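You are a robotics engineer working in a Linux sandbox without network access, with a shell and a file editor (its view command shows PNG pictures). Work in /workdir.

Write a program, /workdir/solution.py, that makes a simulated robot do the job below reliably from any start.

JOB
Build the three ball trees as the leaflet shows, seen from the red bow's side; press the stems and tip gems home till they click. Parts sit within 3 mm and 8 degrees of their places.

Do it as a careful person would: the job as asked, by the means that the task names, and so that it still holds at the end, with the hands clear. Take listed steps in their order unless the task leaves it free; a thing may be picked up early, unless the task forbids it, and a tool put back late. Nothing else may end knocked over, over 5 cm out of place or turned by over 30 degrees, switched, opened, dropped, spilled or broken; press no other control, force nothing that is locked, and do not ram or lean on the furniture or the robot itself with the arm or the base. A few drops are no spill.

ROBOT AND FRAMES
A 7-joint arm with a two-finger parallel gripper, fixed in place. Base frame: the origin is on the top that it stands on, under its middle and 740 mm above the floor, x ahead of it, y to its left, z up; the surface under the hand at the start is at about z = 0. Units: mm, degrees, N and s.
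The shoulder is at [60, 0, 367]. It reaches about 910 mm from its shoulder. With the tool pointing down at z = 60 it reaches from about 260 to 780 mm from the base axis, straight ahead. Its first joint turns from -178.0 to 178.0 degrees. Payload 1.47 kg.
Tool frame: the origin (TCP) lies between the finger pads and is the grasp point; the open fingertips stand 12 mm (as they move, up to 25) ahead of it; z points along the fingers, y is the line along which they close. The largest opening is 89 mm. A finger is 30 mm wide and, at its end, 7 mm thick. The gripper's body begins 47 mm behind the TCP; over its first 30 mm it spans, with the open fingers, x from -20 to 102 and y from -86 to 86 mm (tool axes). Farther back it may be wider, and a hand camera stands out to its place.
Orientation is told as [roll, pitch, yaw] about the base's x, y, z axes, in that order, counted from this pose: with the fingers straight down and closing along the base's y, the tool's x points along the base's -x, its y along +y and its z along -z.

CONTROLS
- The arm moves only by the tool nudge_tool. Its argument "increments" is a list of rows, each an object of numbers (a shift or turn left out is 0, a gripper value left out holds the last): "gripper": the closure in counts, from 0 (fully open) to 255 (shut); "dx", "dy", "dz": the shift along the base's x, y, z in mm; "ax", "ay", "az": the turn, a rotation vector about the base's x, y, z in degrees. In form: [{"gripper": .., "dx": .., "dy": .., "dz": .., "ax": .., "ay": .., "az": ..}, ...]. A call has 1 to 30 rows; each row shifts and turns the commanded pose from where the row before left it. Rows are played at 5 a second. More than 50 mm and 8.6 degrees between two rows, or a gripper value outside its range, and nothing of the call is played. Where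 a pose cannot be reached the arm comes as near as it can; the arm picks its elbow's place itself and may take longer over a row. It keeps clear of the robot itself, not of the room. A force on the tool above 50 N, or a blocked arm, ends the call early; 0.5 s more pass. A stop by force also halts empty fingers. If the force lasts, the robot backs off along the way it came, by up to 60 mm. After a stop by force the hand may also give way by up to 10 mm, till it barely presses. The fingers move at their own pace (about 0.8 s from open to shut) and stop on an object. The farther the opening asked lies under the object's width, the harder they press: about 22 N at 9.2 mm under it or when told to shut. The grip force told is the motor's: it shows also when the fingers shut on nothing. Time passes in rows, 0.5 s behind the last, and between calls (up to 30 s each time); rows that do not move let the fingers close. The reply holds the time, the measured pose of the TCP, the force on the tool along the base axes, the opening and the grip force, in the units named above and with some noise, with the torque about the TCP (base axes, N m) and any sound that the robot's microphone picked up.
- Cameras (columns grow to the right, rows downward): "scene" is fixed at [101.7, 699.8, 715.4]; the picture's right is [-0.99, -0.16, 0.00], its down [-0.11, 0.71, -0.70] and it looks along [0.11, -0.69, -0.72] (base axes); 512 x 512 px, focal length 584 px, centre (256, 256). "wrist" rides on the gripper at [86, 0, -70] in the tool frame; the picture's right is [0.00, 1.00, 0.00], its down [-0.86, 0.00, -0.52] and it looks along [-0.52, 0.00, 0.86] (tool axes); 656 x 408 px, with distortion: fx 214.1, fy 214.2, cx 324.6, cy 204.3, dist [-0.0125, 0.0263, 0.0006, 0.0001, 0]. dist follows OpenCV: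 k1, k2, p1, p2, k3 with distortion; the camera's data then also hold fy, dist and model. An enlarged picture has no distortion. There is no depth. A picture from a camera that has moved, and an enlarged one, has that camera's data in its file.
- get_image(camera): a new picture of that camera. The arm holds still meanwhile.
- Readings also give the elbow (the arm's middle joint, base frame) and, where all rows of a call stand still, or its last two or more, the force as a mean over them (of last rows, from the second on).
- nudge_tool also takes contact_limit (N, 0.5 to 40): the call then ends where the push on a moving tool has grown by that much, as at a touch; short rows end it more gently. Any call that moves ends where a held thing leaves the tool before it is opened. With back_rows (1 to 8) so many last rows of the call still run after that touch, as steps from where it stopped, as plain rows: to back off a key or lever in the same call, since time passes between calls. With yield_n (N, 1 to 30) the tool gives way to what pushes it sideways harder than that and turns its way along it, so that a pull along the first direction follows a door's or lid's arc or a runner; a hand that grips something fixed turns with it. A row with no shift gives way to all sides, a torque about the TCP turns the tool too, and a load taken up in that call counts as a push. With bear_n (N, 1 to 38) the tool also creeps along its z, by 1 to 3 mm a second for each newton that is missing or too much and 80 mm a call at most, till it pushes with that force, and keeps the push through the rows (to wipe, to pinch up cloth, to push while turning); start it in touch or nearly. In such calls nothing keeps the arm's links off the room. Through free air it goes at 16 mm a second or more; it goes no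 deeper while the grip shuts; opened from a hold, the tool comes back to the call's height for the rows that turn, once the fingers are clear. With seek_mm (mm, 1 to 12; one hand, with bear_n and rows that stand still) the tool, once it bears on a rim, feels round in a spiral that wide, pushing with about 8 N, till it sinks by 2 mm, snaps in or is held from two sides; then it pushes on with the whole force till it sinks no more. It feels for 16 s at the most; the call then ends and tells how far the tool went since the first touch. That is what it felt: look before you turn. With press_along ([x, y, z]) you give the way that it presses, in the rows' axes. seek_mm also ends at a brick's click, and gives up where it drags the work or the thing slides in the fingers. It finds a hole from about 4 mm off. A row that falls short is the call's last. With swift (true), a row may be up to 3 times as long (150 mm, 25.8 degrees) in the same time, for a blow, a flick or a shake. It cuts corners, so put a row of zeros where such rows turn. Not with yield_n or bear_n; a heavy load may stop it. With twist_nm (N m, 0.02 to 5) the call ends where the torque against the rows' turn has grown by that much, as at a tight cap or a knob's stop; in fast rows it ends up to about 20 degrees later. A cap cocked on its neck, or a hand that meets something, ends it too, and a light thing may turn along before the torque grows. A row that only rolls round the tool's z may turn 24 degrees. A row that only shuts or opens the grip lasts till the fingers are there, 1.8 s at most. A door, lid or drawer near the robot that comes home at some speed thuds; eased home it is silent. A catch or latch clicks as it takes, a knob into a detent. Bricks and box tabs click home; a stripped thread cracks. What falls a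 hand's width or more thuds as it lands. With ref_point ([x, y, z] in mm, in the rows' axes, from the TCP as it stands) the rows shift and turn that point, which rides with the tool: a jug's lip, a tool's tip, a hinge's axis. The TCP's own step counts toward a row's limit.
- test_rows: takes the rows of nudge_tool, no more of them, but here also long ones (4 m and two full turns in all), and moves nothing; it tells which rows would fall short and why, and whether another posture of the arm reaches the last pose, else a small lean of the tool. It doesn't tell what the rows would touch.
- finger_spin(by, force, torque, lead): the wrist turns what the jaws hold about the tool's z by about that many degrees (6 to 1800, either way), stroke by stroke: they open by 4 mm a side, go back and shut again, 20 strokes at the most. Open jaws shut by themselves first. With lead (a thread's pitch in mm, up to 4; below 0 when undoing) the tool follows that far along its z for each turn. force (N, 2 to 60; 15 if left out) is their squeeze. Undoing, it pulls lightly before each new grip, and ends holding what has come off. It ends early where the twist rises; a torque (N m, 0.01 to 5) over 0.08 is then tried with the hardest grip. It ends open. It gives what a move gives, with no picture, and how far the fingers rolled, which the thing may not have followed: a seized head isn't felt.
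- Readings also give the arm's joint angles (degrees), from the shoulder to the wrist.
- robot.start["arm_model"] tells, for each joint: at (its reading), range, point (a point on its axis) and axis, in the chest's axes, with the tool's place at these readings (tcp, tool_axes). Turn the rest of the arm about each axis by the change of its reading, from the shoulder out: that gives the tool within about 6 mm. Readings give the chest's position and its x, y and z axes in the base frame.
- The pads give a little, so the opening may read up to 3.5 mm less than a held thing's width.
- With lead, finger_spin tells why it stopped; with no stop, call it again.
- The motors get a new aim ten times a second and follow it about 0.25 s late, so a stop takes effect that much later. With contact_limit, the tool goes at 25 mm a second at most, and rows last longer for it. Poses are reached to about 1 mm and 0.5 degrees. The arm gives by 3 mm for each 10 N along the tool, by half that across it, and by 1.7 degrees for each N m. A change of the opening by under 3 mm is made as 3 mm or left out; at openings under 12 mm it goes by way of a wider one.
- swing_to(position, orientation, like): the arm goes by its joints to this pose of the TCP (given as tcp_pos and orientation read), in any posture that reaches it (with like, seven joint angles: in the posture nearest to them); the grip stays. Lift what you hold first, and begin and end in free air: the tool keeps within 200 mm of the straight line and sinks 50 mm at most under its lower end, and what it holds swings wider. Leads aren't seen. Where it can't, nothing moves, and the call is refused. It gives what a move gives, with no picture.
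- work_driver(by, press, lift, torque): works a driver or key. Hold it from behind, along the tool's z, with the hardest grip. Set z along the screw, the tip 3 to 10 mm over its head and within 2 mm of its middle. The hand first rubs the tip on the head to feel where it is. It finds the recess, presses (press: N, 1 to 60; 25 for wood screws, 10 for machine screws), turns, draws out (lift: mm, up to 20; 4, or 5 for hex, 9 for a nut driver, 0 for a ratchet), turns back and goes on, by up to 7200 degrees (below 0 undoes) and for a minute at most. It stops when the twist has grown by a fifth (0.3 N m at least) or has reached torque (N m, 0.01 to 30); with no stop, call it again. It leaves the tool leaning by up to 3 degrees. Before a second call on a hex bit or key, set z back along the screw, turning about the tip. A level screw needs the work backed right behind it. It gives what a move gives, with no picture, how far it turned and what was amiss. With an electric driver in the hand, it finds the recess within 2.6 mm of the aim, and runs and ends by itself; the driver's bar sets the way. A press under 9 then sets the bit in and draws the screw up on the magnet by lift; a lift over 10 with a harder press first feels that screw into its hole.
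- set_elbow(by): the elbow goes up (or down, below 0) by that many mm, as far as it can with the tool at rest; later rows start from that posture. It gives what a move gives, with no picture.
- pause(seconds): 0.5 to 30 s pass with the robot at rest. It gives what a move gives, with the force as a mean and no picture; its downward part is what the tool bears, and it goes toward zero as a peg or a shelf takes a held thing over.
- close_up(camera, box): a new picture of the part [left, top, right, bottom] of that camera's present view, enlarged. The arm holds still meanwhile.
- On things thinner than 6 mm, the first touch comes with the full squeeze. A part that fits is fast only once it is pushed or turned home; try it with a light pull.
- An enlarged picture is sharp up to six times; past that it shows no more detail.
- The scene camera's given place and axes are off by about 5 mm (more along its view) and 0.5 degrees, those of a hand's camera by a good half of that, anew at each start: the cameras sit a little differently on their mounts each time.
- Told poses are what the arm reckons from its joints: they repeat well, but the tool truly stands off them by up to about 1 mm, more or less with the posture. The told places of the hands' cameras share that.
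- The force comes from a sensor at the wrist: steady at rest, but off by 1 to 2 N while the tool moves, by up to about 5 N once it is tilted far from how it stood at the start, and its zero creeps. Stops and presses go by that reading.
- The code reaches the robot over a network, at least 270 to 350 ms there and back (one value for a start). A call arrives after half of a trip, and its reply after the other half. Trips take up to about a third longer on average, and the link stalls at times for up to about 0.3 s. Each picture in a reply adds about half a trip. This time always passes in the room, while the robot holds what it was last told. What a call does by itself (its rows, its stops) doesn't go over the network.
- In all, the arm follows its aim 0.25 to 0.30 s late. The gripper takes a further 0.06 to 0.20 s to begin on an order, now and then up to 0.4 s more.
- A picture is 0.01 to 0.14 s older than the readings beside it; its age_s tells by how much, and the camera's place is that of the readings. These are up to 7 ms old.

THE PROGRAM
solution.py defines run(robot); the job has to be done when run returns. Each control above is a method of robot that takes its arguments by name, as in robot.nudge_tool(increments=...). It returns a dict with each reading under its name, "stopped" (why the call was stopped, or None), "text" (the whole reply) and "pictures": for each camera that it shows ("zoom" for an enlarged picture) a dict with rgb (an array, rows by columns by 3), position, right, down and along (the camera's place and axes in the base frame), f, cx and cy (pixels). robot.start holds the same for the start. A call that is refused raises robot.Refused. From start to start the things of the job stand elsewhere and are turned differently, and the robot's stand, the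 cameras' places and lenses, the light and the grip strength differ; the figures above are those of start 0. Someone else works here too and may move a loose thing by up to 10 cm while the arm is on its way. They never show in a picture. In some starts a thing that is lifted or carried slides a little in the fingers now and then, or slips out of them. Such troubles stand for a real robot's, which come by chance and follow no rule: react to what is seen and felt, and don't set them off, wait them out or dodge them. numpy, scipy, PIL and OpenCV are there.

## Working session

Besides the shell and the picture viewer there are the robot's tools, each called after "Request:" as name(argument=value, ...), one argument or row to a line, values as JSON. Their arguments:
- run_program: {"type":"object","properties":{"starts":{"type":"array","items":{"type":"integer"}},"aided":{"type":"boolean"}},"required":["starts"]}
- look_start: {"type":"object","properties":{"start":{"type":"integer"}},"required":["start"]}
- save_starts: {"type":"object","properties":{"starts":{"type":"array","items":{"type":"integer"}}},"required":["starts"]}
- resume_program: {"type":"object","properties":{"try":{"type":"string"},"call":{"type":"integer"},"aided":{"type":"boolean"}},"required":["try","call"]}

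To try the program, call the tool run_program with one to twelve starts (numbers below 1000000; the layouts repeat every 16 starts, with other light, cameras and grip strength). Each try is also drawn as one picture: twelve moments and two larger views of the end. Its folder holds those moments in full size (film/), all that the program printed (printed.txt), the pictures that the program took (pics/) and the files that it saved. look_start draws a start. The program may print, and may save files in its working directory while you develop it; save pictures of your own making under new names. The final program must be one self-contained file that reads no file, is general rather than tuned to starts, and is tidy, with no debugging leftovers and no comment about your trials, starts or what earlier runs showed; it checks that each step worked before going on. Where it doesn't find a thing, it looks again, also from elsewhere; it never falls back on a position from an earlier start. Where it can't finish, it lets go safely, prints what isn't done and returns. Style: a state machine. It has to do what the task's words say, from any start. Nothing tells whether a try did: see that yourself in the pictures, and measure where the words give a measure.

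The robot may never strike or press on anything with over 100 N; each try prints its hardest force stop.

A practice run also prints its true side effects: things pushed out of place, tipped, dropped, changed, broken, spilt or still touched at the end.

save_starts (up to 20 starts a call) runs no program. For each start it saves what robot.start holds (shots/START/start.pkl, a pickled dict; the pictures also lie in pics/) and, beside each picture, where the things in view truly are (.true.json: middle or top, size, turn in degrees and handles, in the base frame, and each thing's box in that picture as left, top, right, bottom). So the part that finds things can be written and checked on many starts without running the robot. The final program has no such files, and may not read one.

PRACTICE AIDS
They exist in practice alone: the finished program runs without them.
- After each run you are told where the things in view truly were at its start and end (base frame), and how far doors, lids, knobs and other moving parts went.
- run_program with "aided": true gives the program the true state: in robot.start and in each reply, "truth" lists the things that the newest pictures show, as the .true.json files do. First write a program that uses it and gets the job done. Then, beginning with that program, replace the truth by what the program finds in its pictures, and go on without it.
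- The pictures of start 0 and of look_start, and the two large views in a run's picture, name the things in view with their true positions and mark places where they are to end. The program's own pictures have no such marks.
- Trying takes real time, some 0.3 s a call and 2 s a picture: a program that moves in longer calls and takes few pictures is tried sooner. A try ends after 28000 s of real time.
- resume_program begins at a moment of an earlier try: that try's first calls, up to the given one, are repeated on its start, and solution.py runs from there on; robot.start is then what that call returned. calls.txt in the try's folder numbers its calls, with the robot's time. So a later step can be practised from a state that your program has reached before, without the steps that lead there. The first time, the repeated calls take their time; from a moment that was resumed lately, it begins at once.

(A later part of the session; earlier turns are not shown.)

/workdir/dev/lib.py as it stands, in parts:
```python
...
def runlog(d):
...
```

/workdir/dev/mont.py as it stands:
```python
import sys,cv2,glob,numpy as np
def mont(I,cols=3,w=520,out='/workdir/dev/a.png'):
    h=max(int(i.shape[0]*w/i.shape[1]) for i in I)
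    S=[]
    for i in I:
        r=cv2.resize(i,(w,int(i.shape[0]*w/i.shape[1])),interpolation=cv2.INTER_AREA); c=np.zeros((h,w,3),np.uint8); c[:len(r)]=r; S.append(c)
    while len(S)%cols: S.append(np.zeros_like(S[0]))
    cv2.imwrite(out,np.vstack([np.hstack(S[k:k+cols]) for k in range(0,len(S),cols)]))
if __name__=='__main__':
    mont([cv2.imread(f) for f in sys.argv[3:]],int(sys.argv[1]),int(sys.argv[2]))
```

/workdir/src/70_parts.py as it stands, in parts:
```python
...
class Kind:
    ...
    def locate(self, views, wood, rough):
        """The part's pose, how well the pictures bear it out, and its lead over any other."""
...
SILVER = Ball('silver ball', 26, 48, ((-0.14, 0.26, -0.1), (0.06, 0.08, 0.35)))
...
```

```bash
cd /workdir && cat src/70_parts.py
```

```text
# --------------------------------------------------------------------------
# The kinds of part, and how each lies
# --------------------------------------------------------------------------

def directions(step, half=False):
    """Evenly spread unit vectors about `step` degrees apart."""
    count = round(41253 / step ** 2)
    z = 1 - 2 * (np.arange(count) + 0.5) / count
    a = np.arange(count) * math.pi * (3 - math.sqrt(5))
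    spread = np.c_[np.sqrt(1 - z * z) * np.cos(a), np.sqrt(1 - z * z) * np.sin(a), z]
    return spread[z > 0] if half else spread


def axes_along(axes):
    """Rotation matrices that take z to each of the unit vectors."""
    return turn(unit(np.cross(UP, axes)) * np.degrees(np.arccos(axes[:, 2:])))


def blob_pattern(radius, step):
    """Weights that compare a disc with the ring around it."""
    cells = int((radius + 10) / step) + 1
    away = np.hypot(*np.mgrid[-cells:cells + 1, -cells:cells + 1]) * step
    inner, outer = away < radius, (away > radius + 3) & (away < radius + 10)
    return np.float32(inner / inner.sum() - outer / outer.sum())


def meeting_point(views, pixels, guess, spread):
    """The point nearest to the pixels' rays, drawn a little toward the guess."""
    H = np.diag(1 / np.array(spread, float) ** 2)
    g = H @ guess
    for view, uv in zip(views, pixels):
        ray = unit(view.eye.R @ np.r_[(uv - view.centre) / view.f, 1])
        across = np.eye(3) - np.outer(ray, ray)
        H, g = H + across, g + across @ view.eye.p
    return np.linalg.solve(H, g)


class Kind:
    """A part that stands along its z in the tree; its origin is in its middle.

    It is gripped at `grip_z` on that axis, with the fingertips reaching past
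    that point by one of `bites` (the firmest first). To be moved out of a tight
    spot, it may be gripped at any of `handles` on the axis. Once it is `guided`
    mm in or on, it finds the rest of its way alone.
    """

    spins, reversible, clicks = (0,), True, False
    grip_z, bites, handles = 0.0, (10, 7, 4.5), (0,)
    guided, swing_handicap = 16, 0.08

    def __init__(self, name, radius, height, colour, shape):
        self.name, self.radius, self.height = name, radius, height
        self.colour, self.shape = colour, shape
        self.bound = math.hypot(radius, height / 2)
        self.ends = np.array([(0, 0, -height / 2), (0, 0, height / 2)])

    def block(self, pose):
        return Block(pose, radius=self.bound)

    def spheres(self):
        return np.array([[0, 0, 0, self.bound]])

    def width(self, cosine):
        """How wide the part is in a direction that has this cosine with its axis."""
        across = math.sqrt(max(0, 1 - cosine ** 2))
        return min(abs(cosine) * self.height + across * 2 * self.radius, 2 * self.bound)

    def confirm(self, views, score, point):
        """A second opinion on a spot of the part's colour in pictures from afar."""
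        return score, point

    def blob(self, view, wood, point, reach):
        """The pixel within `reach` mm of a point where the part's colour stands out most."""
        facing = Pose(point, turn_onto(UP, unit(view.eye.p - point)))
        half = round(reach + self.radius + 10)
        share = likeness(tones(view.flattened(facing, (half, half), 1)) - wood, self.colour)
        score = cv2.matchTemplate(np.float32(share), blob_pattern(self.radius, 1), cv2.TM_CCORR)
        cell = np.array(np.unravel_index(score.argmax(), score.shape))[::-1]
        return view.project(facing.at([*(cell - (len(score) - 1) / 2), 0])), score.max()

    def shows(self, view, wood, point):
        return self.blob(view, wood, point, 16)[1] > 0.12

    def middle(self, views, wood, point, reach):
        pixels = [self.blob(view, wood, point, reach)[0] for view in views]
        return meeting_point(views, pixels, point, (50, 50, 6))

    def guesses(self, views, wood, rough):
        """The likeliest ways for the part to lie, by how its edges fall on the pictures'."""
        middle = self.middle(views, wood, rough.p, 14)
        tilts = axes_along(directions(11, self.reversible))
        turns = np.concatenate([tilts @ about_z(spin) for spin in self.spins])
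        scores, pixels = zip(*(edge_scores(view, self.shape, middle, turns) for view in views))
        chosen, alike = [], min(2, len(self.spins))
        for k in np.argsort(-sum(scores)):
            pose = Pose(meeting_point(views, [uv[k] for uv in pixels], middle, (9, 9, 9)), turns[k])
            if sum(self.askew(pose, other) < 20 for other in chosen) < alike:
                chosen.append(pose)
                if len(chosen) == 4 * alike:
                    break
        return chosen

    def slides(self, held, hinge):
        """How a held part may have sunk or swung between the fingers: (pose, handicap)."""
        grip = Pose(held.at((0, 0, self.grip_z)))
        return [(grip.raised(-sunk) @ Pose([0, 0, 0], turn(hinge * swing)) @ grip.inverse()
                 @ held.spun(spin), 0.05 * bool(sunk) + self.swing_handicap * bool(swing))
                for sunk in (0, 4, 8, 13) for swing in (0, -9, 9, -22, 22) for spin in self.spins]

    def support(self, pose, views):
        return agreement(self.shape, pose, views).mean()

    def askew(self, a, b):
        angle = angle_between(a.axis, b.axis)
        return min(angle, 180 - angle) if self.reversible else angle

    def locate(self, views, wood, rough):
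        """The part's pose, how well the pictures bear it out, and its lead over any other."""
        poses = [fit(self.shape, guess, views) for guess in self.guesses(views, wood, rough)]
        supports = [self.support(pose, views) for pose in poses]
        best = poses[np.argmax(supports)]
        rivals = [support for support, pose in zip(supports, poses) if self.askew(best, pose) > 8]
        return best, max(supports), max(supports) - max(rivals, default=0)


def edge_scores(view, shape, middle, turns):
    """For each way of turning a shape near a point: its best score, and at which pixel."""
    facing = Pose(middle, turn_onto(UP, unit(view.eye.p - middle)))
    step, half, bins = 0.5, 26, 12
    flat = cv2.GaussianBlur(view.flattened(facing, (half, half), step / 2), (0, 0), 1.6)[::2, ::2]
    dy, dx = np.gradient(flat, axis=(0, 1))
    layers = []
    for a in np.arange(bins) * math.pi / bins:
        across, along = (np.linalg.norm(dx * math.cos(b) + dy * math.sin(b), axis=2)
                         for b in (a + math.pi / 2, a))
        clear = np.maximum(across - 1.5 * along, 0)
        layers.append(cv2.GaussianBlur(clear / (clear + 0.02), (0, 0), 1.6))
    local = facing.R.T @ turns
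    eye = facing.local(view.eye.p)
    which, piece = np.nonzero(shape.showing(eye @ local)[0])
    points = np.einsum('nij,nj->ni', local[which], shape.point[piece])
    tangents = np.einsum('nij,nj->ni', local[which, :2], shape.tangent[piece])
    cells = ((points[:, :2] / (1 - points[:, 2:] / eye[2]) + half) / step).round().astype(int)
    layer = (np.arctan2(tangents[:, 1], tangents[:, 0]) * bins / math.pi).round().astype(int) % bins
    lengths = np.linalg.norm(tangents, axis=1)
    width = len(flat)
    layers, index = np.ravel(layers), (layer * width + cells[:, 1]) * width + cells[:, 0]
    shifts = np.array([(x, y, 0) for x in range(-8, 9, 2) for y in range(-8, 9, 2)
                       if x * x + y * y < 70])
    sums = np.array([np.bincount(which, layers[index + y * width + x] * lengths, len(turns))
                     for x, y, _ in shifts])
    return (sums.max(axis=0) / np.bincount(which, lengths, len(turns)),
            view.project(facing.at(shifts[sums.argmax(axis=0)] * step)))


class Ring(Kind):
    def __init__(self, name, height, colour):
        super().__init__(name, 12, height, colour, ring_edges(12, height, 6.6, 0.8))
        self.bites = np.array([1, 0.7, 0.45]) * (height / 2 - 2)


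class Gem(Kind):
    spins, reversible, clicks = (0, 12, 24), False, True
    grip_z, bites = -3.0, (8, 6, 4)

    def __init__(self, name, colour):
        super().__init__(name, 12, 26, colour, gem_edges())
        self.bound = 15


class Ball(Kind):
    bites, swing_handicap = (14, 10, 7), 0.16

    def __init__(self, name, radius, height, colour):
        super().__init__(name, radius, height, colour, ball_edges(radius, height, 6.6, 0.8))
        self.bound = radius
        self.sphere = BallEdges(rim(1, 0, UP, 1), radius, radius)
        self.mouths = Edges(rim(6.6, height / 2 - 0.8, UP) + rim(6.6, 0.8 - height / 2, -UP))

    def confirm(self, views, score, point):
        views = [view for view in views if view.inside(view.project(point), 25)]
        pose = fit(self.sphere, Pose(point), views, (6, 4, 2.5, 1.5), (8, 8, 8, 1, 1, 1))
        roundness = agreement(self.sphere, pose, views, 0.8).mean() if views else 0
        return score * (roundness > 0.48) * roundness, pose.p

    def middle(self, views, wood, point, reach):
        rough = Pose(super().middle(views, wood, point, reach))
        return fit(self.sphere, rough, views, (6, 4, 3, 2, 1.2, 0.7), (9, 9, 9, 1, 1, 1)).p

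    def guesses(self, views, wood, rough):
        """Where the ball shows a dark spot of the bore's size."""
        middle = self.middle(views, wood, rough.p, 14)
        turns = axes_along(directions(4, True))
        spots = [circle(r, self.height / 2 - 0.5, 12) for r in (3, 5.5, 8, 9)]
        scores = np.zeros(len(turns))
        for view, side in itertools.product(views, (1, -1)):
            points = middle + side * np.vstack(spots) @ turns.transpose(0, 2, 1)
            light = sample(view.blurred(1.5), view.project(points)).mean(axis=2)
            facing = (side * turns[:, :, 2] * unit(view.eye.p - points.mean(axis=1))).sum(axis=1)
            darker = (np.percentile(light[:, 24:], 25, axis=1)
                      - np.percentile(light[:, :24], 75, axis=1))
            scores += np.clip(darker, -0.15, 0.3) * np.clip(3 * facing - 0.5, 0, 1)
        chosen = []
        for k in np.argsort(-scores)[:200]:
            if len(chosen) < 3 and all(abs(turns[k][:, 2] @ R[:, 2]) < 0.96 for R in chosen):
                chosen.append(turns[k])
        return [Pose(middle, R) for R in chosen]

    def support(self, pose, views):
        return min(super().support(pose, views), agreement(self.mouths, pose, views).max())


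class Stem(Kind):
    reversible, clicks = False, True
    bites = (22, 14, 8, 4.5, 3.2)
    guided, swing_handicap = 9, 0.15

    def __init__(self, name, length):
        super().__init__(name, 6, length, WOOD, stem_edges(length))
        self.grip_z, self.handles = length / 2 - 22, (0, 15 - length / 2, length / 2 - 22)
        self.head = self.shape.between(length / 2 - 12, length)

    def block(self, pose):
        return Block(pose, (0, 0, self.height / 2 - 5), 6.5)

    def shows(self, view, wood, point):
        return True

    def guesses(self, views, wood, rough):
        """The shaft is fitted first, then the tip is looked for toward either end."""
        steps = range(-16, 17, 8)
        shaft, _ = best_fit(self.shape, [rough @ Pose([x, y, 0]) for x in steps for y in steps],
                            views, WIDE)
        slid = [fit(self.shape, shaft @ Pose([0, 0, z], side), views)
                for side in (np.eye(3), FLIP) for z in range(-30, 31, 5)]
        return [max(slid, key=lambda pose: self.support(pose, views)
                    + agreement(self.head, pose, views).mean())]

    def standing_on(self, foot, views):
        """The stem's likeliest pose in a hole of the rack, and how well it is borne out."""
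        bare = self.shape.between(22 - self.height / 2, self.height)
        shifts = np.vstack([UP * 0, circle(4, 0, 6), circle(8, 0, 10)]) - self.ends[0]
        poses = [fit(bare, Pose(foot + shift), views, spread=(4, 4, 0.5, 2, 2, 0.01))
                 for shift in shifts]
        shares = [min(agreement(shape, pose, views, 0.6).mean() for shape in (self.head, bare))
                  for pose in poses]
        return poses[np.argmax(shares)], max(shares)

    def spheres(self):
        return np.array([(0, 0, z, 6) for z in np.linspace(-1, 1, 12) * (self.height / 2 - 6)])


SHORT, MEDIUM, TALL = Stem('short stem', 90), Stem('medium stem', 114), Stem('tall stem', 152)
STEMS = (SHORT, MEDIUM, TALL)
SLEEVE = Ring('trunk sleeve', 24, ((0.085, 0.1, -1.15), (0.055, 0.08, 0.75)))
BEAD = Ring('spacer bead', 13, ((0.06, -0.45, -0.3), (0.1, 0.18, 0.6)))
SILVER = Ball('silver ball', 26, 48, ((-0.14, 0.26, -0.1), (0.06, 0.08, 0.35)))
WHITE = Ball('white ball', 21, 37, ((-0.14, 0.24, 0.3), (0.06, 0.08, 0.3)))
PINK = Gem('pink gem', ((0.54, 0.58, -0.2), (0.2, 0.18, 0.6)))
TEAL = Gem('teal gem', ((-1.0, 0.25, -0.5), (0.35, 0.18, 0.6)))
PURPLE = Gem('purple gem', ((0.19, 0.9, -0.4), (0.13, 0.25, 0.6)))
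```

```bash
cd /workdir && cat src/90_job.py
```

```text
# --------------------------------------------------------------------------
# The job
# --------------------------------------------------------------------------

# Arcs to survey the bench from: facings, the camera's side, and the radius.
SWEEPS = ((range(-100, 101, 20), 1, 340), (range(-150, 121, 20), -1, 300),
          (range(-130, 121, 15), 1, 480))
PATIENCE = 9
FIRM_PUSH = 32.0
PRESS_EDGES = (15.5, 18, 13)


class Builder:
    """The state machine. Each state is a method that returns the next state.

    survey, calibrate, take_stock; then for each part choose, inspect, prepare,
    pick, carry, hover, aim, lower, check; at last review and finish. Whatever
    goes wrong leads to recover, and from there to search, find_plinth,
    set_aside or another try.
    """

    def __init__(self, robot):
        self.robot = robot
        self.arm = Arm(robot)
        self.camera = Camera(self.arm)
        self.scene = Scene()
        self.planner = Planner(self.arm, self.camera, self.scene)
        self.visits = collections.Counter()
        self.overview, self.plinth_guesses, self.tried_grips = [], [], []
        self.unreviewed = list(self.scene.trees)
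        self.tree = self.kind = self.part = self.hold = self.plan = self.way = None
        self.after_pick = self.last_seen = None
        self.plinth_is_fresh = False
        self.edges_to_press, self.clicked_home = [], set()

    def run(self):
        state = self.survey
        while state is not None:
            self.visits[state] += 1
            if self.visits[state] > PATIENCE:
                state = self.give_up
            try:
                state = state()
            except Exception as trouble:
                print(f'{state.__name__}: {trouble}')
                state = None if state == self.finish else self.recover
        self.report()

    # ---- taking pictures

    def look(self, points, margin, earlier=(), zenith=28, spread_bearings=False):
        """A picture of the points from a direction unlike the earlier ones."""
        arm = self.arm
        middle = np.reshape(points, (-1, 3)).mean(axis=0)
        arm.rise()
        for q in itertools.islice(self.planner.viewpoints(middle, earlier, zenith,
                                                          spread_bearings), 8):
            if arm.travel(q, self.scene.obstacles()):
                return self.camera.frame(points, margin).behind(self.load_blocks())
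        raise Setback('there is no place to look from')

    def looks(self, count, points, margin, zenith):
        views = []
        for _ in range(count):
            views.append(self.look(points, margin, views, zenith, spread_bearings=True))
        return views

    def load_blocks(self):
        return [] if self.hold is None else [self.kind.block(self.arm.pose @ self.hold)]

    def unhidden(self, view, part):
        return view.toward(part.pose.p, part.kind.bound, self.scene.obstacles([part]) + STAND)

    def sweep(self, number):
        """Pictures of the bench from an arc round the base."""
        arm, views = self.arm, []
        facings, side, radius = SWEEPS[number % len(SWEEPS)]
        if heading(arm.pose.p - arm.chain.shoulder) > np.mean(facings):
            facings = facings[::-1]
        for facing in facings:
            place = arm.chain.shoulder * (1, 1, 0) + about_z(facing) @ vec(radius, 0, 400)
            _, q = arm.chain.postures([Pose(place, tool_axes(facing + 90 * side, 15))], False)
            if len(q) and arm.travel(q[arm.chain.awkwardness(q).argmin()], self.scene.obstacles()):
                view = self.camera.take(vec(200, 14), vec(545, 229))
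                views.append(view.behind(self.load_blocks()))
        return views

    def chart(self, views, step=3, middle=(260, 0), half=(590, 850)):
        views = [view.behind(self.scene.standing()) for view in views]
        middle = np.array(middle[:2], float)
        return Map(views, self.scene.wood, middle - half, middle + half, step)

    # ---- getting to know the bench

    def survey(self):
        arm, scene = self.arm, self.scene
        out = np.linalg.norm(arm.pose.p[:2])
        arm.glide(Pose([*arm.pose.p[:2] * min(1, 420 / out), max(380, arm.pose.p[2])], arm.pose.R))
        self.overview += self.sweep(self.visits[self.survey] - 1)
        scene.wood = wood_tone(self.overview)
        chart = self.chart(self.overview, 4)
        scene.leaflet = find_leaflet(chart)
        scene.boards = find_boards(chart, scene.back)
        self.plinth_guesses = find_plinths(chart)
        return self.calibrate

    def calibrate(self):
        """Measures the plinth, the side of its bow, and the camera's true place."""
        for guess in self.plinth_guesses:
            views = []
            for count in range(1, 10):
                views.append(self.look(guess.at(CORNERS), 4, views, 25, spread_bearings=True))
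                sights = hole_sights(guess, views)
                if count >= 3 and len(sights) < count:
                    break
                plinth = calibrate(self.camera, guess, sights) if count >= 6 else None
                bow = 0 if plinth is None else bow_ahead(plinth, views, self.scene.wood)
                if abs(bow) > 0.15:
                    self.scene.put_plinth(plinth.spun(0 if bow > 0 else 180))
                    return self.take_stock
        raise Setback('the plinth was not found')

    def take_stock(self):
        scene = self.scene
        if scene.leaflet is not None:
            scene.leaflet = fit(LEAFLET, scene.leaflet, self.overview, WIDE, LEVEL)
        scene.boards = [(settle(BOARD, board, self.overview), has_rack)
                        for board, has_rack in scene.boards]
        chart = self.chart(self.overview)
        for kind in LEAFLET_STEPS:
            if kind not in STEMS:
                scene.take_stock(kind, chart)
        self.look_at_rack()
        self.visits.clear()
        return self.choose

    def look_at_rack(self):
        feet, views = np.array(self.scene.rack_feet()), []
        while len(feet) and len(views) < 4:
            views.append(self.look(np.vstack([feet + UP * 30, feet + UP * 140]), 10, views, 30,
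                                   spread_bearings=True))
            if len(views) > 1 and self.scene.spot_racked(views[-3:]):
                break

    # ---- taking a part

    def choose(self):
        step = self.scene.next_step()
        if step is None:
            return self.review
        self.tree, self.kind = step
        self.part = self.scene.best(self.kind)
        if self.part is None:
            return self.search
        return self.prepare if self.part.views else self.inspect

    def inspect(self):
        """Finds out from close by how the part lies."""
        scene, part, kind = self.scene, self.part, self.kind
        scene.letdowns[kind].append(part.pose.p)
        views = []
        for count in range(1, 7):
            view = self.look(part.pose.p, kind.bound + 20, views, 28 if count < 3 else 45)
            views.append(self.unhidden(view, part))
            showing = [view for view in views if kind.shows(view, scene.wood, part.pose.p)]
            if count > 1 and not showing:
                break
            if count > 1:
                pose, support, lead = kind.locate(views[-3:], scene.wood, part.pose)
                if support > 0.56 and (lead > 0.05 or count > 4):
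                    part.pose, part.views = pose, views[-3:]
                    scene.letdowns[kind].pop()
                    return self.prepare
                if count > 2 and support < 0.35:
                    break
        scene.parts.remove(part)
        self.last_seen = part.pose.p
        raise Setback(f'no {kind.name} is to be made out where one was seen')

    def prepare(self):
        """Plans a grip that serves to put the part on, or else to set it down better."""
        scene, planner, part = self.scene, self.planner, self.part
        neighbours = [other for other in scene.parts if not isinstance(other.kind, Stem)]
        uses = {self.carry: lambda hold: planner.onto_tree(self.tree, hold),
                self.set_aside: lambda hold: planner.onto_board(self.kind, hold)}
        for brushed, (anyhow, self.after_pick) in itertools.product(
                ([], neighbours),
                ((False, self.carry), (False, self.set_aside), (True, self.set_aside))):
            self.plan = planner.pick(part, anyhow, uses[self.after_pick], self.tried_grips,
                                     scene.obstacles([part, *brushed]))
            if self.plan is not None:
                return self.pick
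        scene.letdowns[part.kind].append(part.pose.p)
        part.views = []
        raise Setback(f'there is no way to grip the {self.kind.name}')

    def pick(self):
        arm, part, kind = self.arm, self.part, self.kind
        way, hold, opening = self.plan
        self.tried_grips.append(way.goal)
        part.views = []
        arm.grip(opening)
        if not arm.travel(way.top, self.scene.obstacles()):
            raise Setback(f'there is no way to the {kind.name}')
        arm.creep(way.gate)
        held = vec(0, 0, np.clip(hold.local(UP * 18)[2], *kind.ends[:, 2]))
        grip = part.pose.at(held)
        view = self.unhidden(self.camera.frame(grip, kind.radius + 22), part)
        seen, support = best_fit(kind.shape, [part.pose], [view], spread=(2, 2, 0.2, 1, 1, 1))
        if support < 0.4:
            raise Setback(f'the {kind.name} has moved')
        goal = way.goal.shifted(seen.at(held) - grip)
        if arm.feel(goal) and goal.gap(arm.pose)[0] > 2.5:
            raise Setback('the fingers met something')
        arm.grip(0)
        square = abs(arm.opening - 2 * kind.radius) < 3
        if arm.opening < EMPTY or not (square or self.after_pick == self.set_aside):
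            arm.grip(opening)
            raise Setback(f'the fingers did not close on the {kind.name}')
        self.scene.parts.remove(part)
        self.take(hold)
        arm.glide(arm.aim.raised(28), 7)
        arm.rise()
        return self.after_pick

    def take(self, hold):
        self.hold = hold
        self.arm.load = np.zeros((0, 4)) if hold is None else placed(self.kind.spheres(), hold)

    def let_go(self):
        self.arm.grip(self.arm.opening + RELEASE)
        self.take(None)

    # ---- putting it on

    def go_above(self, ways):
        """Travels to the beginning of the first way that can be reached."""
        self.arm.rise()
        for self.way in itertools.islice(ways, 6):
            if self.arm.travel(self.way.top, self.scene.obstacles()):
                return True
        return False

    def carry(self):
        if self.go_above(itertools.chain(*(self.planner.onto_tree(self.tree, self.hold, margin)
                                           for margin in (1.5, 0)))):
            return self.hover
        return self.set_aside

    def hover(self):
        """Looks from above whether the part has slid in the fingers, or the plinth has moved."""
        arm, scene, kind, before = self.arm, self.scene, self.kind, self.hold
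        held = arm.pose @ self.hold
        self.see_hold(self.camera.frame(held.at(kind.ends), kind.radius + 14),
                      kind.slides(held, arm.pose.R[:, 1]))
        view = self.camera.frame(scene.plinth.at(CORNERS), 15)
        view = view.behind(self.load_blocks() + scene.standing())
        in_sight = project_edges(view, PLINTH, scene.plinth)[3].sum() > 300
        if in_sight and not self.plinth_is_fresh \
                and best_fit(PLINTH, [scene.plinth], [view], spread=LEVEL)[1] < 0.4:
            return self.find_plinth
        slid, turned = before.gap(self.hold)[0], angle_between(before.axis, self.hold.axis)
        return self.carry if slid > 3.5 or turned > 5 else self.aim

    def see_hold(self, view, guesses):
        """Measures how the part sits in the fingers, from guesses with their handicaps.

        One picture hardly tells depth, so a fit whose foot strays from its guess counts less.
        """
        kind, tool, fits = self.kind, self.arm.pose, []
        for guess, handicap in guesses:
            pose = fit(kind.shape, guess, [view], spread=(2, 1, 2, 1, 3, 1), axes=tool.R)
            stray = (pose.at(kind.ends[0]) - guess.at(kind.ends[0]))[:2]
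            handicap += min(0.008 * stray @ stray, 0.12)
            fits.append((agreement(kind.shape, pose, [view])[0] - handicap, pose))
        support, pose = max(fits, key=lambda entry: entry[0])
        if support > 0.4:
            self.take(upright(kind, tool.inverse() @ pose))

    def tool_at(self, level):
        """The tool's pose that has the held part in line with the tree at this height."""
        R = turn_onto(self.way.goal.R @ self.hold.axis, UP) @ self.way.goal.R
        return Pose(self.tree.at(self.scene.plinth, level).p - R @ self.hold.p, R)

    def held_at(self):
        """Where the held part's middle is, counted from the tree's foot."""
        return (self.arm.pose @ self.hold).p - self.tree.at(self.scene.plinth, 0).p

    def aim(self):
        """Brings the part close over the hole or the stem's tip and looks at both."""
        arm, scene, tree, kind = self.arm, self.scene, self.tree, self.kind
        target = tree.target(scene.plinth)
        above = self.tool_at(tree.mouth() + 12)
        pose = self.planner.peephole(above, kind, self.hold, target)
        above = above.raised(pose.p[2] - above.p[2])
        arm.creep(above)
        arm.creep(pose)
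        held = arm.pose @ self.hold
        shown = held.at([kind.ends[0], (0, 0, min(kind.ends[1][2], kind.ends[0][2] + 50))])
        view = self.camera.frame([*target, *shown], max(kind.radius, 10) + 4)
        self.see_hold(view, [(held, 0)])
        found = tree.sight(scene.plinth, view.behind(self.load_blocks()))
        arm.creep(above)
        if not found and not self.plinth_is_fresh:
            return self.find_plinth
        self.plinth_is_fresh = False
        return self.lower

    def lower(self):
        """Feels the part in or on, presses it home if it clicks, and lets go."""
        arm, tree, kind = self.arm, self.tree, self.kind
        mouth = tree.mouth()
        release = tree.level(tree.built) + self.way.drop
        arm.creep(self.tool_at(mouth + 6))
        foot = (arm.pose @ self.hold).at(kind.ends[0]) - tree.at(self.scene.plinth, 0).p
        arm.command(arm.aim.shifted(vec(-foot[0], -foot[1], -2)))
        rest, arm.clicked = arm.force, False
        for radius in (1.0, 1.0, 1.4, 1.8, 2.2, 2.6, None):
            aside = np.clip((arm.force - rest) * (0.25, 0.25, 0), -1, 1)
            touched = arm.feel(arm.aim.shifted(aside + UP * (release - self.held_at()[2])), 3)
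            level = self.held_at()[2]
            down = not touched or level < release + 4.5
            if down or (level < mouth - kind.guided and radius != 1):
                break
            if radius is None:
                raise Setback(f'the {kind.name} did not go on')
            arm.rub(1.0 if kind.clicks and level < mouth - 3.5 else radius)
        if down and kind.clicks and angle_between(arm.pose.axis, -UP) < 45:
            self.push(rest)
        self.let_go()
        return self.count_in()

    def count_in(self):
        self.tree.built += 1
        self.clicked_home.discard(self.kind)
        self.edges_to_press = list(PRESS_EDGES)
        return self.check

    def push(self, rest):
        """Pushes straight down, harder and harder until it clicks, and eases off again."""
        arm, start = self.arm, self.arm.pose.p[2]
        for _ in range(16):
            force = arm.force - rest
            if arm.clicked or force[2] > FIRM_PUSH or arm.pose.p[2] < start - 6:
                break
            arm.command(arm.aim.shifted(np.clip(force * (0.12, 0.12, 0), -0.6, 0.6) - UP * 1.5))
        arm.command(arm.aim.raised(0.3 * (arm.force - rest)[2]))

    def check(self):
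        """Looks whether the part that was let go of last sits in its place."""
        scene, tree = self.scene, self.tree
        kind = self.kind = tree.kinds[tree.built - 1]
        seat = tree.at(scene.plinth, tree.level(tree.built - 1))
        views = []
        for _ in range(4):
            view = self.look(seat.at(kind.ends), kind.radius + 12, views, 42)
            views.append(view.toward(seat.p, kind.bound, scene.standing(but=tree)))
            if tree.bears(scene.plinth, views[-2:]):
                self.visits.clear()
                self.tried_grips, self.plinth_is_fresh = [], False
                return self.press if kind.clicks else self.choose
        if not self.plinth_is_fresh:
            return self.find_plinth
        self.plinth_is_fresh = False
        tree.built -= 1
        self.last_seen = seat.p
        raise Setback(f'the {kind.name} is not in its place')

    def press(self):
        """Presses a stem or a gem home with the fingertips, unless it has clicked."""
        arm, kind = self.arm, self.kind
        if arm.clicked:
            self.clicked_home.add(kind)
        if arm.clicked or not self.edges_to_press:
            return self.choose
        arm.grip(0)
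        if not self.go_above(self.planner.presses(self.tree, self.edges_to_press.pop(0))):
            raise Setback(f'there is no way to press the {kind.name}')
        arm.creep(self.way.goal.raised(10))
        rest = arm.force
        if arm.feel(self.way.goal.raised(-4), 2.5):
            self.push(rest)
        return self.check

    # ---- when things go wrong

    def recover(self):
        """Gets the hand clear and decides how to go on."""
        arm, scene = self.arm, self.scene
        arm.aim = arm.pose
        if self.hold is not None:
            arm.grip(0)
            if arm.opening < EMPTY:
                return self.lose
        arm.rise()
        if scene.plinth is None:
            return self.survey
        if self.hold is not None:
            stuck = self.visits[self.recover] % 3 == 0 or self.tree.abandoned
            return self.set_aside if stuck else self.carry
        return self.choose if self.last_seen is None else self.search

    def lose(self):
        """The part has slipped out: it may have landed in its place, else it is searched for."""
        over_tree = np.linalg.norm(self.held_at()[:2]) < 8
        fell_from = (self.arm.pose @ self.hold).p
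        self.let_go()
        self.arm.rise()
        self.robot.pause(seconds=3)
        if over_tree:
            self.arm.clicked = False
            return self.count_in()
        self.last_seen = fell_from
        return self.search

    def search(self):
        """Looks for the part that is needed: round where it was last, else all over the bench."""
        scene, kind, around = self.scene, self.kind, self.last_seen
        self.last_seen = None
        if isinstance(kind, Stem):
            if scene.best(kind) is None:
                self.look_at_rack()
            if scene.best(kind) is None:
                scene.spot_stem(kind, self.chart(self.sweep(0), 4), self.overview)
        elif around is not None:
            views = self.looks(3, vec(*around[:2], 10), 150, 12)
            scene.take_stock(kind, self.chart(views, 3, around, (180, 180)))
        else:
            self.visits[self.sweep] += 1
            if self.visits[self.sweep] == len(SWEEPS):
                scene.letdowns[kind].clear()
            scene.take_stock(kind, self.chart(self.sweep(self.visits[self.sweep])))
        return self.choose

    def find_plinth(self):
        """Measures the plinth anew; it is loose and may have been moved."""
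        scene, before = self.scene, self.scene.plinth
        views = self.looks(3, before.p, 220, 15)
        chart = Map(views, scene.wood, before.p[:2] - 280, before.p[:2] + 280, 4)
        guesses = [fit(PLINTH, before, views, WIDE, LEVEL)] + find_plinths(chart, before.p[2])
        plinth, support = best_fit(PLINTH, guesses, views, spread=LEVEL)
        if support > 0.4:
            plinth = plinth.spun(0 if plinth.R[:, 0] @ before.R[:, 0] > 0 else 180)
            scene.put_plinth(plinth)
            views = self.looks(2, plinth.at(CORNERS), 10, 20)
            scene.put_plinth(fit(PLINTH, plinth, views, spread=LEVEL))
        self.plinth_is_fresh = True
        return self.check if self.hold is None else self.carry

    def set_aside(self):
        """Sets the held part down on a board, to be taken afresh."""
        arm, kind = self.arm, self.kind
        if not self.go_above(self.planner.onto_board(kind, self.hold, 1)):
            raise Setback(f'there is no place to set the {kind.name} down')
        if not arm.feel(self.way.goal.raised(10), 40):
            arm.feel(self.way.goal.raised(-4), 2.5)
        self.scene.parts.append(Part(kind, arm.pose @ self.hold))
        self.let_go()
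        arm.rise()
        self.tried_grips = []
        return self.choose

    def give_up(self):
        """Leaves the present tree unfinished and goes on with the others."""
        self.visits.clear()
        self.last_seen = None
        if self.tree is None or self.tree.abandoned:
            return self.finish
        self.tree.abandoned = True
        return self.choose if self.hold is None else self.set_aside

    # ---- the end

    def review(self):
        """Looks once more at each tree, and presses it if anything was heard to pop loose."""
        while self.unreviewed:
            self.tree = self.unreviewed.pop(0)
            if self.tree.built == len(self.tree.kinds):
                self.arm.clicked = False
                self.edges_to_press = list(PRESS_EDGES[:1]) if self.arm.popped else []
                return self.check
        return self.finish

    def finish(self):
        arm = self.arm
        arm.aim = arm.pose
        if self.hold is not None:
            arm.feel(arm.aim.raised(self.scene.table - (arm.pose @ self.hold).p[2]), 40)
            self.let_go()
        arm.rise()
        return None

    def report(self):
        for tree in self.scene.trees:
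            faults = [f'the {kind.name} has not clicked' for kind in tree.kinds[:tree.built]
                      if kind.clicks and kind not in self.clicked_home]
            faults += [f'the {kind.name} is not on' for kind in tree.kinds[tree.built:]]
            print(f'{tree.name} tree:', '; '.join(faults) or 'done')


def run(robot):
    Builder(robot).run()
```

```bash
cd /workdir && cat dev/lib.py dev/ed.py && cat src/75_scene.py
```

```text
import glob,pickle,json,time
exec(''.join(open(f).read() for f in sorted(glob.glob('/workdir/src/*.py'))))
np.set_printoptions(precision=2,suppress=True,linewidth=170)
def start(s): return pickle.load(open(f'/workdir/shots/{s}/start.pkl','rb'))
def truth(s):
    T={}
    for c in ('scene','wrist'):
        for t in json.load(open(f'/workdir/shots/{s}/pics/000_{c}.true.json'))['things']: T[(t['name'],tuple(t['centre']))]=t
    return list(T.values())
class FakeCam:
    def __init__(s): s.correction=Pose([0,0,0])
RUNS={int(f.split('start')[1].split('/')[0]):f for f in sorted(glob.glob('/workdir/runs/00[89]_start*/log.pkl'))}
def load(s,tags=None):
    cam=FakeCam(); out=[]
    for tag,p,R,f,c,bl,png,extra in pickle.load(open(RUNS[s],'rb')):
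        if tags and tag not in tags: continue
        v=View(dict(position=p,right=R[:,0],down=R[:,1],along=R[:,2],f=f,cx=c[0],cy=c[1],rgb=cv2.imdecode(png,1)),cam,[]); v.tag=tag; v.extra=extra; out.append(v)
    return cam,out
def rgb(v): return np.exp(v.image.log)-13.5
def draw(v,items,crop=None):
    im=np.ascontiguousarray(rgb(v)[:,:,::-1].astype(np.uint8))
    for shape,pose in items:
        for u in project_edges(v,shape,pose)[1]: cv2.circle(im,tuple(int(round(x*8)) for x in u),8,(0,255,0),-1,cv2.LINE_AA,3)
    if crop:
        u=v.project(items[0][1].p); h=int(crop*v.scale(items[0][1].p)); im=cv2.getRectSubPix(im,(2*h,2*h),tuple(map(float,u)))
    return im
from mont import mont
def loadcal(s,tags=None):
    cam,V=load(s); P=[v for v in V if v.tag=='plinth']; t=P[0].extra
    G=Pose(np.r_[t['centre'][:2],FLOOR],about_z(t['yaw']))@Pose([0,3,0])
    Q=calibrate(cam,G,P)
    return cam,Q,[v for v in V if not tags or v.tag in tags]
def bgr(v): return np.ascontiguousarray(rgb(v)[:,:,::-1].astype(np.uint8))
def crop(v,p,r,size=None):
    u=v.project(p); h=int(r*v.scale(p)); im=cv2.getRectSubPix(bgr(v),(2*h,2*h),tuple(map(float,u)))
    return im if size is None else cv2.resize(im,(size,size))
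def mosaic(V,z,step=2.,centre=(330,0),half=(760,480)):
    F=Pose([*centre,z],about_z(90))
    x,y=(np.arange(-h,h+step/2,step) for h in half); g=F.at(np.stack(np.meshgrid(-x,y,[0.]),-1)[:,:,0])
    acc=np.zeros(g.shape[:2]+(3,),np.float32); best=np.zeros(g.shape[:2])
    for v in V:
        uv=v.project(g); w=v.inside(uv)*unit(v.eye.p-g)[...,2]
        m=w>best; acc[m]=sample(rgb(v),uv)[m]; best[m]=w[m]
    return acc[:,:,::-1].astype(np.uint8)
KINDS={k.name:k for k in LEAFLET_STEPS}
def runlog(d):
    d=glob.glob(f'/workdir/runs/{d}*')[0] if not d.startswith('/') else d
    out=[]
    for tag,p,R,f,c,_,png,e in pickle.load(open(d+'/log.pkl','rb')):
        cam=FakeCam(); cam.correction=Pose(*e['corr']); tool=Pose(*e['tool'])
        v=View(dict(position=p,right=R[:,0],down=R[:,1],along=R[:,2],f=f,cx=c[0],cy=c[1],rgb=cv2.imdecode(png,1)),cam,finger_blocks(tool,e['opening']))
        v.tag,v.e,v.tool,v.kind,v.wood=tag,e,tool,KINDS.get(e['kind']),e['wood']
        for k in ('part','hold','plinth'): setattr(v,k,e[k] and Pose(*e[k]))
        out.append(v)
    return out
def picsof(d):
    """Views from the pics folder of a try (no tap needed)."""
    cam=FakeCam(); out=[]
    for f in sorted(glob.glob(f'/workdir/runs/{d}/pics/*_zoom.png')):
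        j=json.load(open(f[:-3]+'json')); j['rgb']=cv2.imread(f)[:,:,::-1]; out.append(View(j,cam,[]))
    return cam,out
def sub(f, a, b, n=1):
    f='/workdir/'+f; s = open(f).read(); assert s.count(a) >= 1, (f, a); open(f, 'w').write(s.replace(a, b, n))
def between(f, a, b, new):
    f='/workdir/'+f; s = open(f).read(); i = s.index(a); j = s.index(b, i) if b else len(s); open(f, 'w').write(s[:i] + new + s[j:])
# --------------------------------------------------------------------------
# What is known of the bench
# --------------------------------------------------------------------------

# The leaflet's trees from left to right, seen from the bow's side, and its steps.
LEAFLET_TREES = ((SHORT, SLEEVE, WHITE, PINK),
                 (TALL, SLEEVE, SILVER, BEAD, WHITE, TEAL),
                 (MEDIUM, SLEEVE, SILVER, BEAD, PURPLE))
LEAFLET_STEPS = (SHORT, MEDIUM, TALL, SLEEVE, SILVER, BEAD, WHITE, PINK, PURPLE, TEAL)
STEM_DEPTH = 20.0
TIP = 10.0
SOCKET = 8.5


class Part:
    """A loose part; `views` are the close pictures that its pose rests on."""

    def __init__(self, kind, pose, views=(), likelihood=1.0):
        self.kind, self.pose, self.views, self.likelihood = kind, pose, list(views), likelihood


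class Tree:
    """One tree: what it is to be made of, and how many of these parts are in place."""

    def __init__(self, name, hole, kinds):
        self.name, self.hole, self.kinds = name, hole, kinds
        self.built, self.abandoned = 0, False
        self.stem = kinds[0]
        self.top = self.stem.height - STEM_DEPTH

    def level(self, index):
        """The height of a part's middle over the plinth's floor."""
        kind = self.kinds[index]
        if index == 0:
            return kind.height / 2 - STEM_DEPTH
        return kind.height / 2 + (self.top - SOCKET if kind.clicks else self.stack(index))

    def stack(self, count):
        """How high the threaded parts reach among the first so many."""
        return sum(kind.height for kind in self.kinds[1:count])

    def at(self, plinth, level):
        return plinth @ Pose(self.hole + UP * level)

    def mouth(self):
        """The level at which the next part meets the hole or the stem's tip."""
        return (self.top if self.built else 0) + self.kinds[self.built].height / 2

    def target(self, plinth):
        """Points round the hole or the stem's tip."""
        if not self.built:
            return self.at(plinth, 0).at(circle(9, 0, 8))
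        return self.at(plinth, self.top).at(np.vstack([circle(6, 0, 6), circle(6, -TIP, 6)]))

    def sight(self, plinth, view):
        """Corrects the tree's place by a close picture of its target; False if that isn't seen."""
        foot, stem = self.at(plinth, 0), self.at(plinth, self.level(0))
        if self.built:
            bare = max(self.stack(self.built), self.top - 30) - self.level(0)
            guesses = [stem.shifted(by) for by in (UP * 0, *circle(3, 0, 5))]
            seen, support = best_fit(self.stem.shape.between(bare, self.top), guesses, [view],
                                     spread=(3, 3, 0.05, 0.01, 0.01, 0.01))
            place = seen.p if support > 0.35 else None
        else:
            uv = find_hole(view, foot, 5)
            place = None if uv is None else meeting_point([view], [uv], foot.p, (30, 30, 0.01))
        if place is not None:
            self.hole = plinth.local(place) * (1, 1, 0)
        return place is not None

    def bears(self, plinth, views):
        """Whether the pictures show the topmost part in its place."""
        kind, seat = self.kinds[self.built - 1], self.at(plinth, self.level(self.built - 1))
        shape = kind.shape
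        if self.built == 1:
            shape = shape.between(self.top - 40 - self.level(0), self.top)
        seen, support = best_fit(shape, [seat.spun(spin) for spin in kind.spins], views,
                                 (3, 2, 1.2, 0.7, 0.5), spread=(2, 2, 2, 2, 2, 20))
        return support > (0.55 if len(views) == 1 else 0.45) and seen.gap(seat)[0] < 3

    def blocks(self, plinth):
        blocks = []
        for index in range(self.built):
            kind, pose = self.kinds[index], self.at(plinth, self.level(index))
            if isinstance(kind, Ring):
                blocks += [Block(pose.spun(a), (10.4, 6, kind.height / 2)) for a in (0, 60, 120)]
            elif isinstance(kind, Ball):
                blocks.append(Block(pose.raised(kind.height / 2 - kind.radius), radius=kind.radius))
            else:
                blocks.append(kind.block(pose))
        return blocks


class Scene:
    def __init__(self):
        self.plinth = self.leaflet = self.wood = None
        self.boards, self.parts = [], []
        self.letdowns = collections.defaultdict(list)
        self.trees = [Tree(name, hole, kinds) for name, hole, kinds
                      in zip(('left', 'middle', 'right'), HOLES, LEAFLET_TREES)]

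    @property
    def table(self):
        return self.plinth.p[2] - 42

    @property
    def back(self):
        """The direction toward the back of the bench."""
        return vec(1, 0, 0) if self.leaflet is None else self.leaflet.R[:, 1]

    def put_plinth(self, plinth):
        self.plinth = plinth
        for tree, hole in zip(self.trees, HOLES):
            tree.hole = hole

    def next_step(self):
        """The tree to work on and the kind of part that it needs, or None when all stand."""
        steps = [(tree, tree.kinds[tree.built]) for tree in self.trees
                 if tree.built < len(tree.kinds) and not tree.abandoned]
        return min(steps, key=lambda step: LEAFLET_STEPS.index(step[1]), default=None)

    def wanted(self, kind):
        return sum(tree.kinds[tree.built:].count(kind) for tree in self.trees)

    def floors(self):
        """The level faces that the fingertips may come close to."""
        blocks = [Block(TABLE.pose.raised(self.table), TABLE.half),
                  box_in(self.plinth, (-126, -47, -42), (126, 41, 2.5))]
        return blocks + [box_in(board, (-102, -137, 0), (102, 137, self.table + 8))
                         for board, _ in self.boards]

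    def furniture(self):
        """The leaflet, the room behind it, and what stands fixed on the boards."""
        blocks = []
        if self.leaflet is not None:
            blocks += [box_in(self.leaflet @ Pose([0, 0, 0], turn([62, 0, 0])),
                              (-212, -4, -90), (212, 300, 4)),
                       box_in(self.leaflet, (-212, 135, 0), (212, 300, 265))]
        for board, has_rack in self.boards:
            blocks.append(box_in(board, (-101, 128, 0), (101, 136, 37)))
            if has_rack:
                blocks += [box_in(board, (39, -106, 0), (71, 106, 32)),
                           box_in(board, (-1500, 240, 370), (1500, 600, 1200)),
                           box_in(board, (-1500, 320, 0), (1500, 600, 1200))]
            else:
                blocks += [box_in(board, (x, y, 0), (x, y, 17), 6) for x, y in PEGS]
        return blocks

    def standing(self, but=None):
        return [block for tree in self.trees if tree is not but
                for block in tree.blocks(self.plinth)]

    def obstacles(self, without=()):
        loose = [part.kind.block(part.pose) for part in self.parts if part not in without
                 and (part.views or not isinstance(part.kind, Stem))]
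        return self.furniture() + self.standing() + loose

    def free_spots(self):
        """Places on the boards with room round them, best first."""
        spots = np.array([board.at((x, y, self.table + 8)) for board, _ in self.boards
                          for x in range(-75, 76, 25) for y in range(-100, 101, 25)]).reshape(-1, 3)
        room = clearance(np.c_[spots + UP * 12, np.zeros(len(spots))][:, None], self.obstacles())
        awkward = np.abs(np.linalg.norm(spots, axis=1) - 480) / 6 - np.minimum(room, 80)
        chosen = []
        for k in np.argsort(awkward):
            if room[k] > 35 and all(np.linalg.norm(spots[k] - other) > 60 for other in chosen):
                chosen.append(spots[k])
        return chosen

    def spot(self, kind, chart):
        """The loose parts of this kind that the pictures show, best first."""
        found = []
        for floor in (4, 42):
            z = floor + (22 if isinstance(kind, Ball) else 11)
            points = chart.points(z)
            share = chart.share(z, kind.colour)
            score = cv2.filter2D(share, -1, blob_pattern(kind.radius, chart.step))
            on_plinth = (np.abs(self.plinth.local(points)[..., :2]) < (125, 40)).all(axis=-1)
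            score[on_plinth != (floor == 42)] = 0
            if self.leaflet is not None:
                x, y, _ = np.moveaxis(self.leaflet.local(points), -1, 0)
                score[(y > 130) | ((np.abs(x) < 212) & (y > 0))] = 0
            for cell in chart.peaks(score, 16, 0.15)[:8]:
                found.append((score[cell], points[cell]))
        found = [kind.confirm(chart.views, score, point) for score, point in found
                 if not near(self.standing() + STAND[1:], [point], 6)]
        return sorted((Part(kind, Pose(point), likelihood=score) for score, point in found
                       if score > 0.15), key=self.rank)

    def rack_feet(self):
        return [board.at((x, y, self.table + 8)) for board, has_rack in self.boards if has_rack
                for x, y in RACK_HOLES]

    def spot_racked(self, views):
        """Lists the stems in the rack anew; True if all that are still wanted are there."""
        found = []
        for foot in self.rack_feet():
            fits = {kind: kind.standing_on(foot, views) for kind in STEMS}
            kind = max(fits, key=lambda stem: fits[stem][1])
            pose, support = fits[kind]
            if support > 0.43 and self.wanted(kind):
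                found.append(Part(kind, pose, views, support))
        kinds = {part.kind for part in found}
        self.parts = [part for part in self.parts if part.kind not in kinds] + found
        return len(kinds) == sum(map(self.wanted, STEMS))

    def spot_stem(self, kind, chart, earlier):
        """Lists where a stem may have come to stand or lie since the earlier pictures."""
        racked = [Block(Pose(foot + UP * stem.height / 2), (0, 0, stem.height / 2), 10)
                  for foot, stem in zip(self.rack_feet(), (SHORT, TALL, MEDIUM))]
        earlier, half = [view.behind(racked) for view in earlier], kind.height / 2
        levels = [chart.change(z, earlier) for z in np.linspace(10, kind.height - 5, 5)]
        shapes = ((np.mean(levels, axis=0), 7, 7, [0], Pose([0, 0, half + 4])),
                  *((chart.change(z, earlier), half, 12, range(0, 180, 4),
                     Pose([0, 0, z], turn([0, 90, 0]))) for z in (10, 48)))
        self.parts = [part for part in self.parts if part.kind is not kind]
        for layer, x, y, yaws, attitude in shapes:
            boxes = [(-x, x, -y, y, 1)] + border(x + 10, y + 10, 12, -1)
            found = [Part(kind, pose @ attitude, likelihood=score)
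                     for score, pose in chart.search([(layer, boxes)], yaws, 30)]
            self.parts += [part for part in found
                           if not near(self.standing() + STAND, [part.pose.p], 6)][:1]

    def doubts(self, part):
        """How often a part was looked for in vain, or could not be gripped, where it is listed."""
        return sum(np.linalg.norm(part.pose.p - place) < 16 for place in self.letdowns[part.kind])

    def rank(self, part):
        return -part.likelihood * 0.4 ** self.doubts(part)

    def best(self, kind):
        """The loose part of this kind that is most worth a try, or None."""
        parts = [part for part in self.parts if part.kind is kind and self.doubts(part) < 2]
        return min(parts, key=self.rank, default=None)

    def take_stock(self, kind, chart):
        """Lists the loose parts of one kind in the chart's area anew."""
        self.parts = [part for part in self.parts
                      if part.kind is not kind or not chart.covers(part.pose.p)]
        self.parts += [part for part in self.spot(kind, chart) if all(
            part.pose.gap(other.pose)[0] > 16 for other in self.parts)][:self.wanted(kind) + 1]
```

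```bash
cd /workdir && cat > dev/t.py <<'EOF'
import sys; sys.path.insert(0,'dev')
from lib import *
V=runlog('027_start15007')
for i in range(54,66):
    v=V[i]; print(i,v.tag,v.kind and v.kind.name, v.part and v.part.p)
vs=V[57:59]; k=SILVER; rough=vs[0].part
print('old',k.locate(vs,vs[0].wood,rough)[0].p,k.locate(vs,vs[0].wood,rough)[1:])
EOF
timeout 300 python3 dev/t.py; grep -n "def best_fit" -A12 src/50_shapes.py; grep -n "^def fit" -A30 src/50_shapes.py; grep -n "^def agreement" -A22 src/50_shapes.py
```

```text
54 hover trunk sleeve [512.03 139.48  12.61]
55 aim trunk sleeve [512.03 139.48  12.61]
56 check trunk sleeve [512.03 139.48  12.61]
57 inspect silver ball [ 116.89 -214.23   33.5 ]
58 inspect silver ball [ 116.89 -214.23   33.5 ]
59 inspect silver ball [ 116.89 -214.23   33.5 ]
60 search silver ball [ 116.89 -214.23   33.5 ]
61 search silver ball [ 116.89 -214.23   33.5 ]
62 search silver ball [ 116.89 -214.23   33.5 ]
63 inspect silver ball [  94.07 -408.92   33.08]
64 inspect silver ball [  94.07 -408.92   33.08]
65 pick silver ball [  94.36 -409.07   32.96]
old [ 116.56 -220.01   45.72] (np.float64(0.22084063766061562), np.float64(0.01927283943032243))
223:def best_fit(shape, guesses, views, reaches=(2, 1.2, 0.7, 0.5), **priors):
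224-    """The best of the fits from several guesses, and how well it is borne out."""
225-    poses = [fit(shape, guess, views, reaches, **priors) for guess in guesses]
226-    shares = [agreement(shape, pose, views).mean() for pose in poses]
227-    return poses[np.argmax(shares)], max(shares)
228-
229-
230-def find_hole(view, guess, reach):
231-    """The pixel of the middle of a plinth hole near the guess, or None."""
232-    step = 0.5
233-    away = np.hypot(*np.mgrid[-10:10.1:step, -10:10.1:step])
234-    inner, outer = away < 5.5, (away > 7) & (away < 10)
235-    pattern = np.float32(outer / outer.sum() - inner / inner.sum())
194:def fit(shape, pose, views, reaches=(3, 2, 1.2, 0.7, 0.5), spread=(30,) * 6, axes=None):
195-    """Moves the pose until the shape's edges lie on those in the pictures.
196-
197-    `spread` tells how far the first guess may be off: three shifts in mm and
198-    three turns in degrees, along the given axes or else those of the base.
199-    """
200-    axes = np.eye(3) if axes is None else axes
201-    guess, stiffness = pose, np.diag(1 / np.array(spread, float) ** 2)
202-    for reach in reaches:
203-        matches = [(view, *match_edges(view, shape, pose, reach)) for view in views]
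204-        matches = [(view, pose.local(points), *rest) for view, points, *rest in matches]
205-        for _ in range(3):
206-            drift = np.r_[(pose.p - guess.p) @ axes, turn_vector(pose.R @ guess.R.T) @ axes]
207-            H, g = stiffness.copy(), stiffness @ drift
208-            for view, local, normals, found, clear, lengths in matches:
209-                points = pose.at(local)
210-                miss = misses(view, points, normals, found)
211-                ray = view.eye.local(points)
212-                slant = (normals * ray[:, :2]).sum(axis=1) / ray[:, 2]
213-                push = np.c_[normals, -slant] @ view.eye.R.T
214-                J = np.c_[push @ axes, np.radians(np.cross(points - pose.p, push)) @ axes]
215-                weight = clear * lengths / (1 + (3 * miss / reach) ** 2) ** 1.5 / (0.2 + reach / 2)
216-                H += J.T @ (J * weight[:, None])
217-                g += J.T @ (weight * miss)
218-            step = -np.linalg.solve(H, g)
219-            pose = Pose(pose.p + axes @ step[:3], turn(axes @ step[3:]) @ pose.R)
220-    return pose
221-
222-
223-def best_fit(shape, guesses, views, reaches=(2, 1.2, 0.7, 0.5), **priors):
224-    """The best of the fits from several guesses, and how well it is borne out."""
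183:def agreement(shape, pose, views, tolerance=0.35):
184-    """For each view, the share of the shape's edges that the picture bears out."""
185-    shares = []
186-    for view in views:
187-        points, normals, found, clear, lengths = match_edges(view, shape, pose, 2 * tolerance)
188-        slack = max(tolerance, 0.7 / view.scale(pose.p))
189-        close = np.exp(-(misses(view, points, normals, found) / slack) ** 2 / 2)
190-        shares.append((close * clear * lengths).sum() / max(lengths.sum(), 15))
191-    return np.array(shares)
192-
193-
194-def fit(shape, pose, views, reaches=(3, 2, 1.2, 0.7, 0.5), spread=(30,) * 6, axes=None):
195-    """Moves the pose until the shape's edges lie on those in the pictures.
196-
197-    `spread` tells how far the first guess may be off: three shifts in mm and
198-    three turns in degrees, along the given axes or else those of the base.
199-    """
200-    axes = np.eye(3) if axes is None else axes
201-    guess, stiffness = pose, np.diag(1 / np.array(spread, float) ** 2)
202-    for reach in reaches:
203-        matches = [(view, *match_edges(view, shape, pose, reach)) for view in views]
204-        matches = [(view, pose.local(points), *rest) for view, points, *rest in matches]
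205-        for _ in range(3):
```

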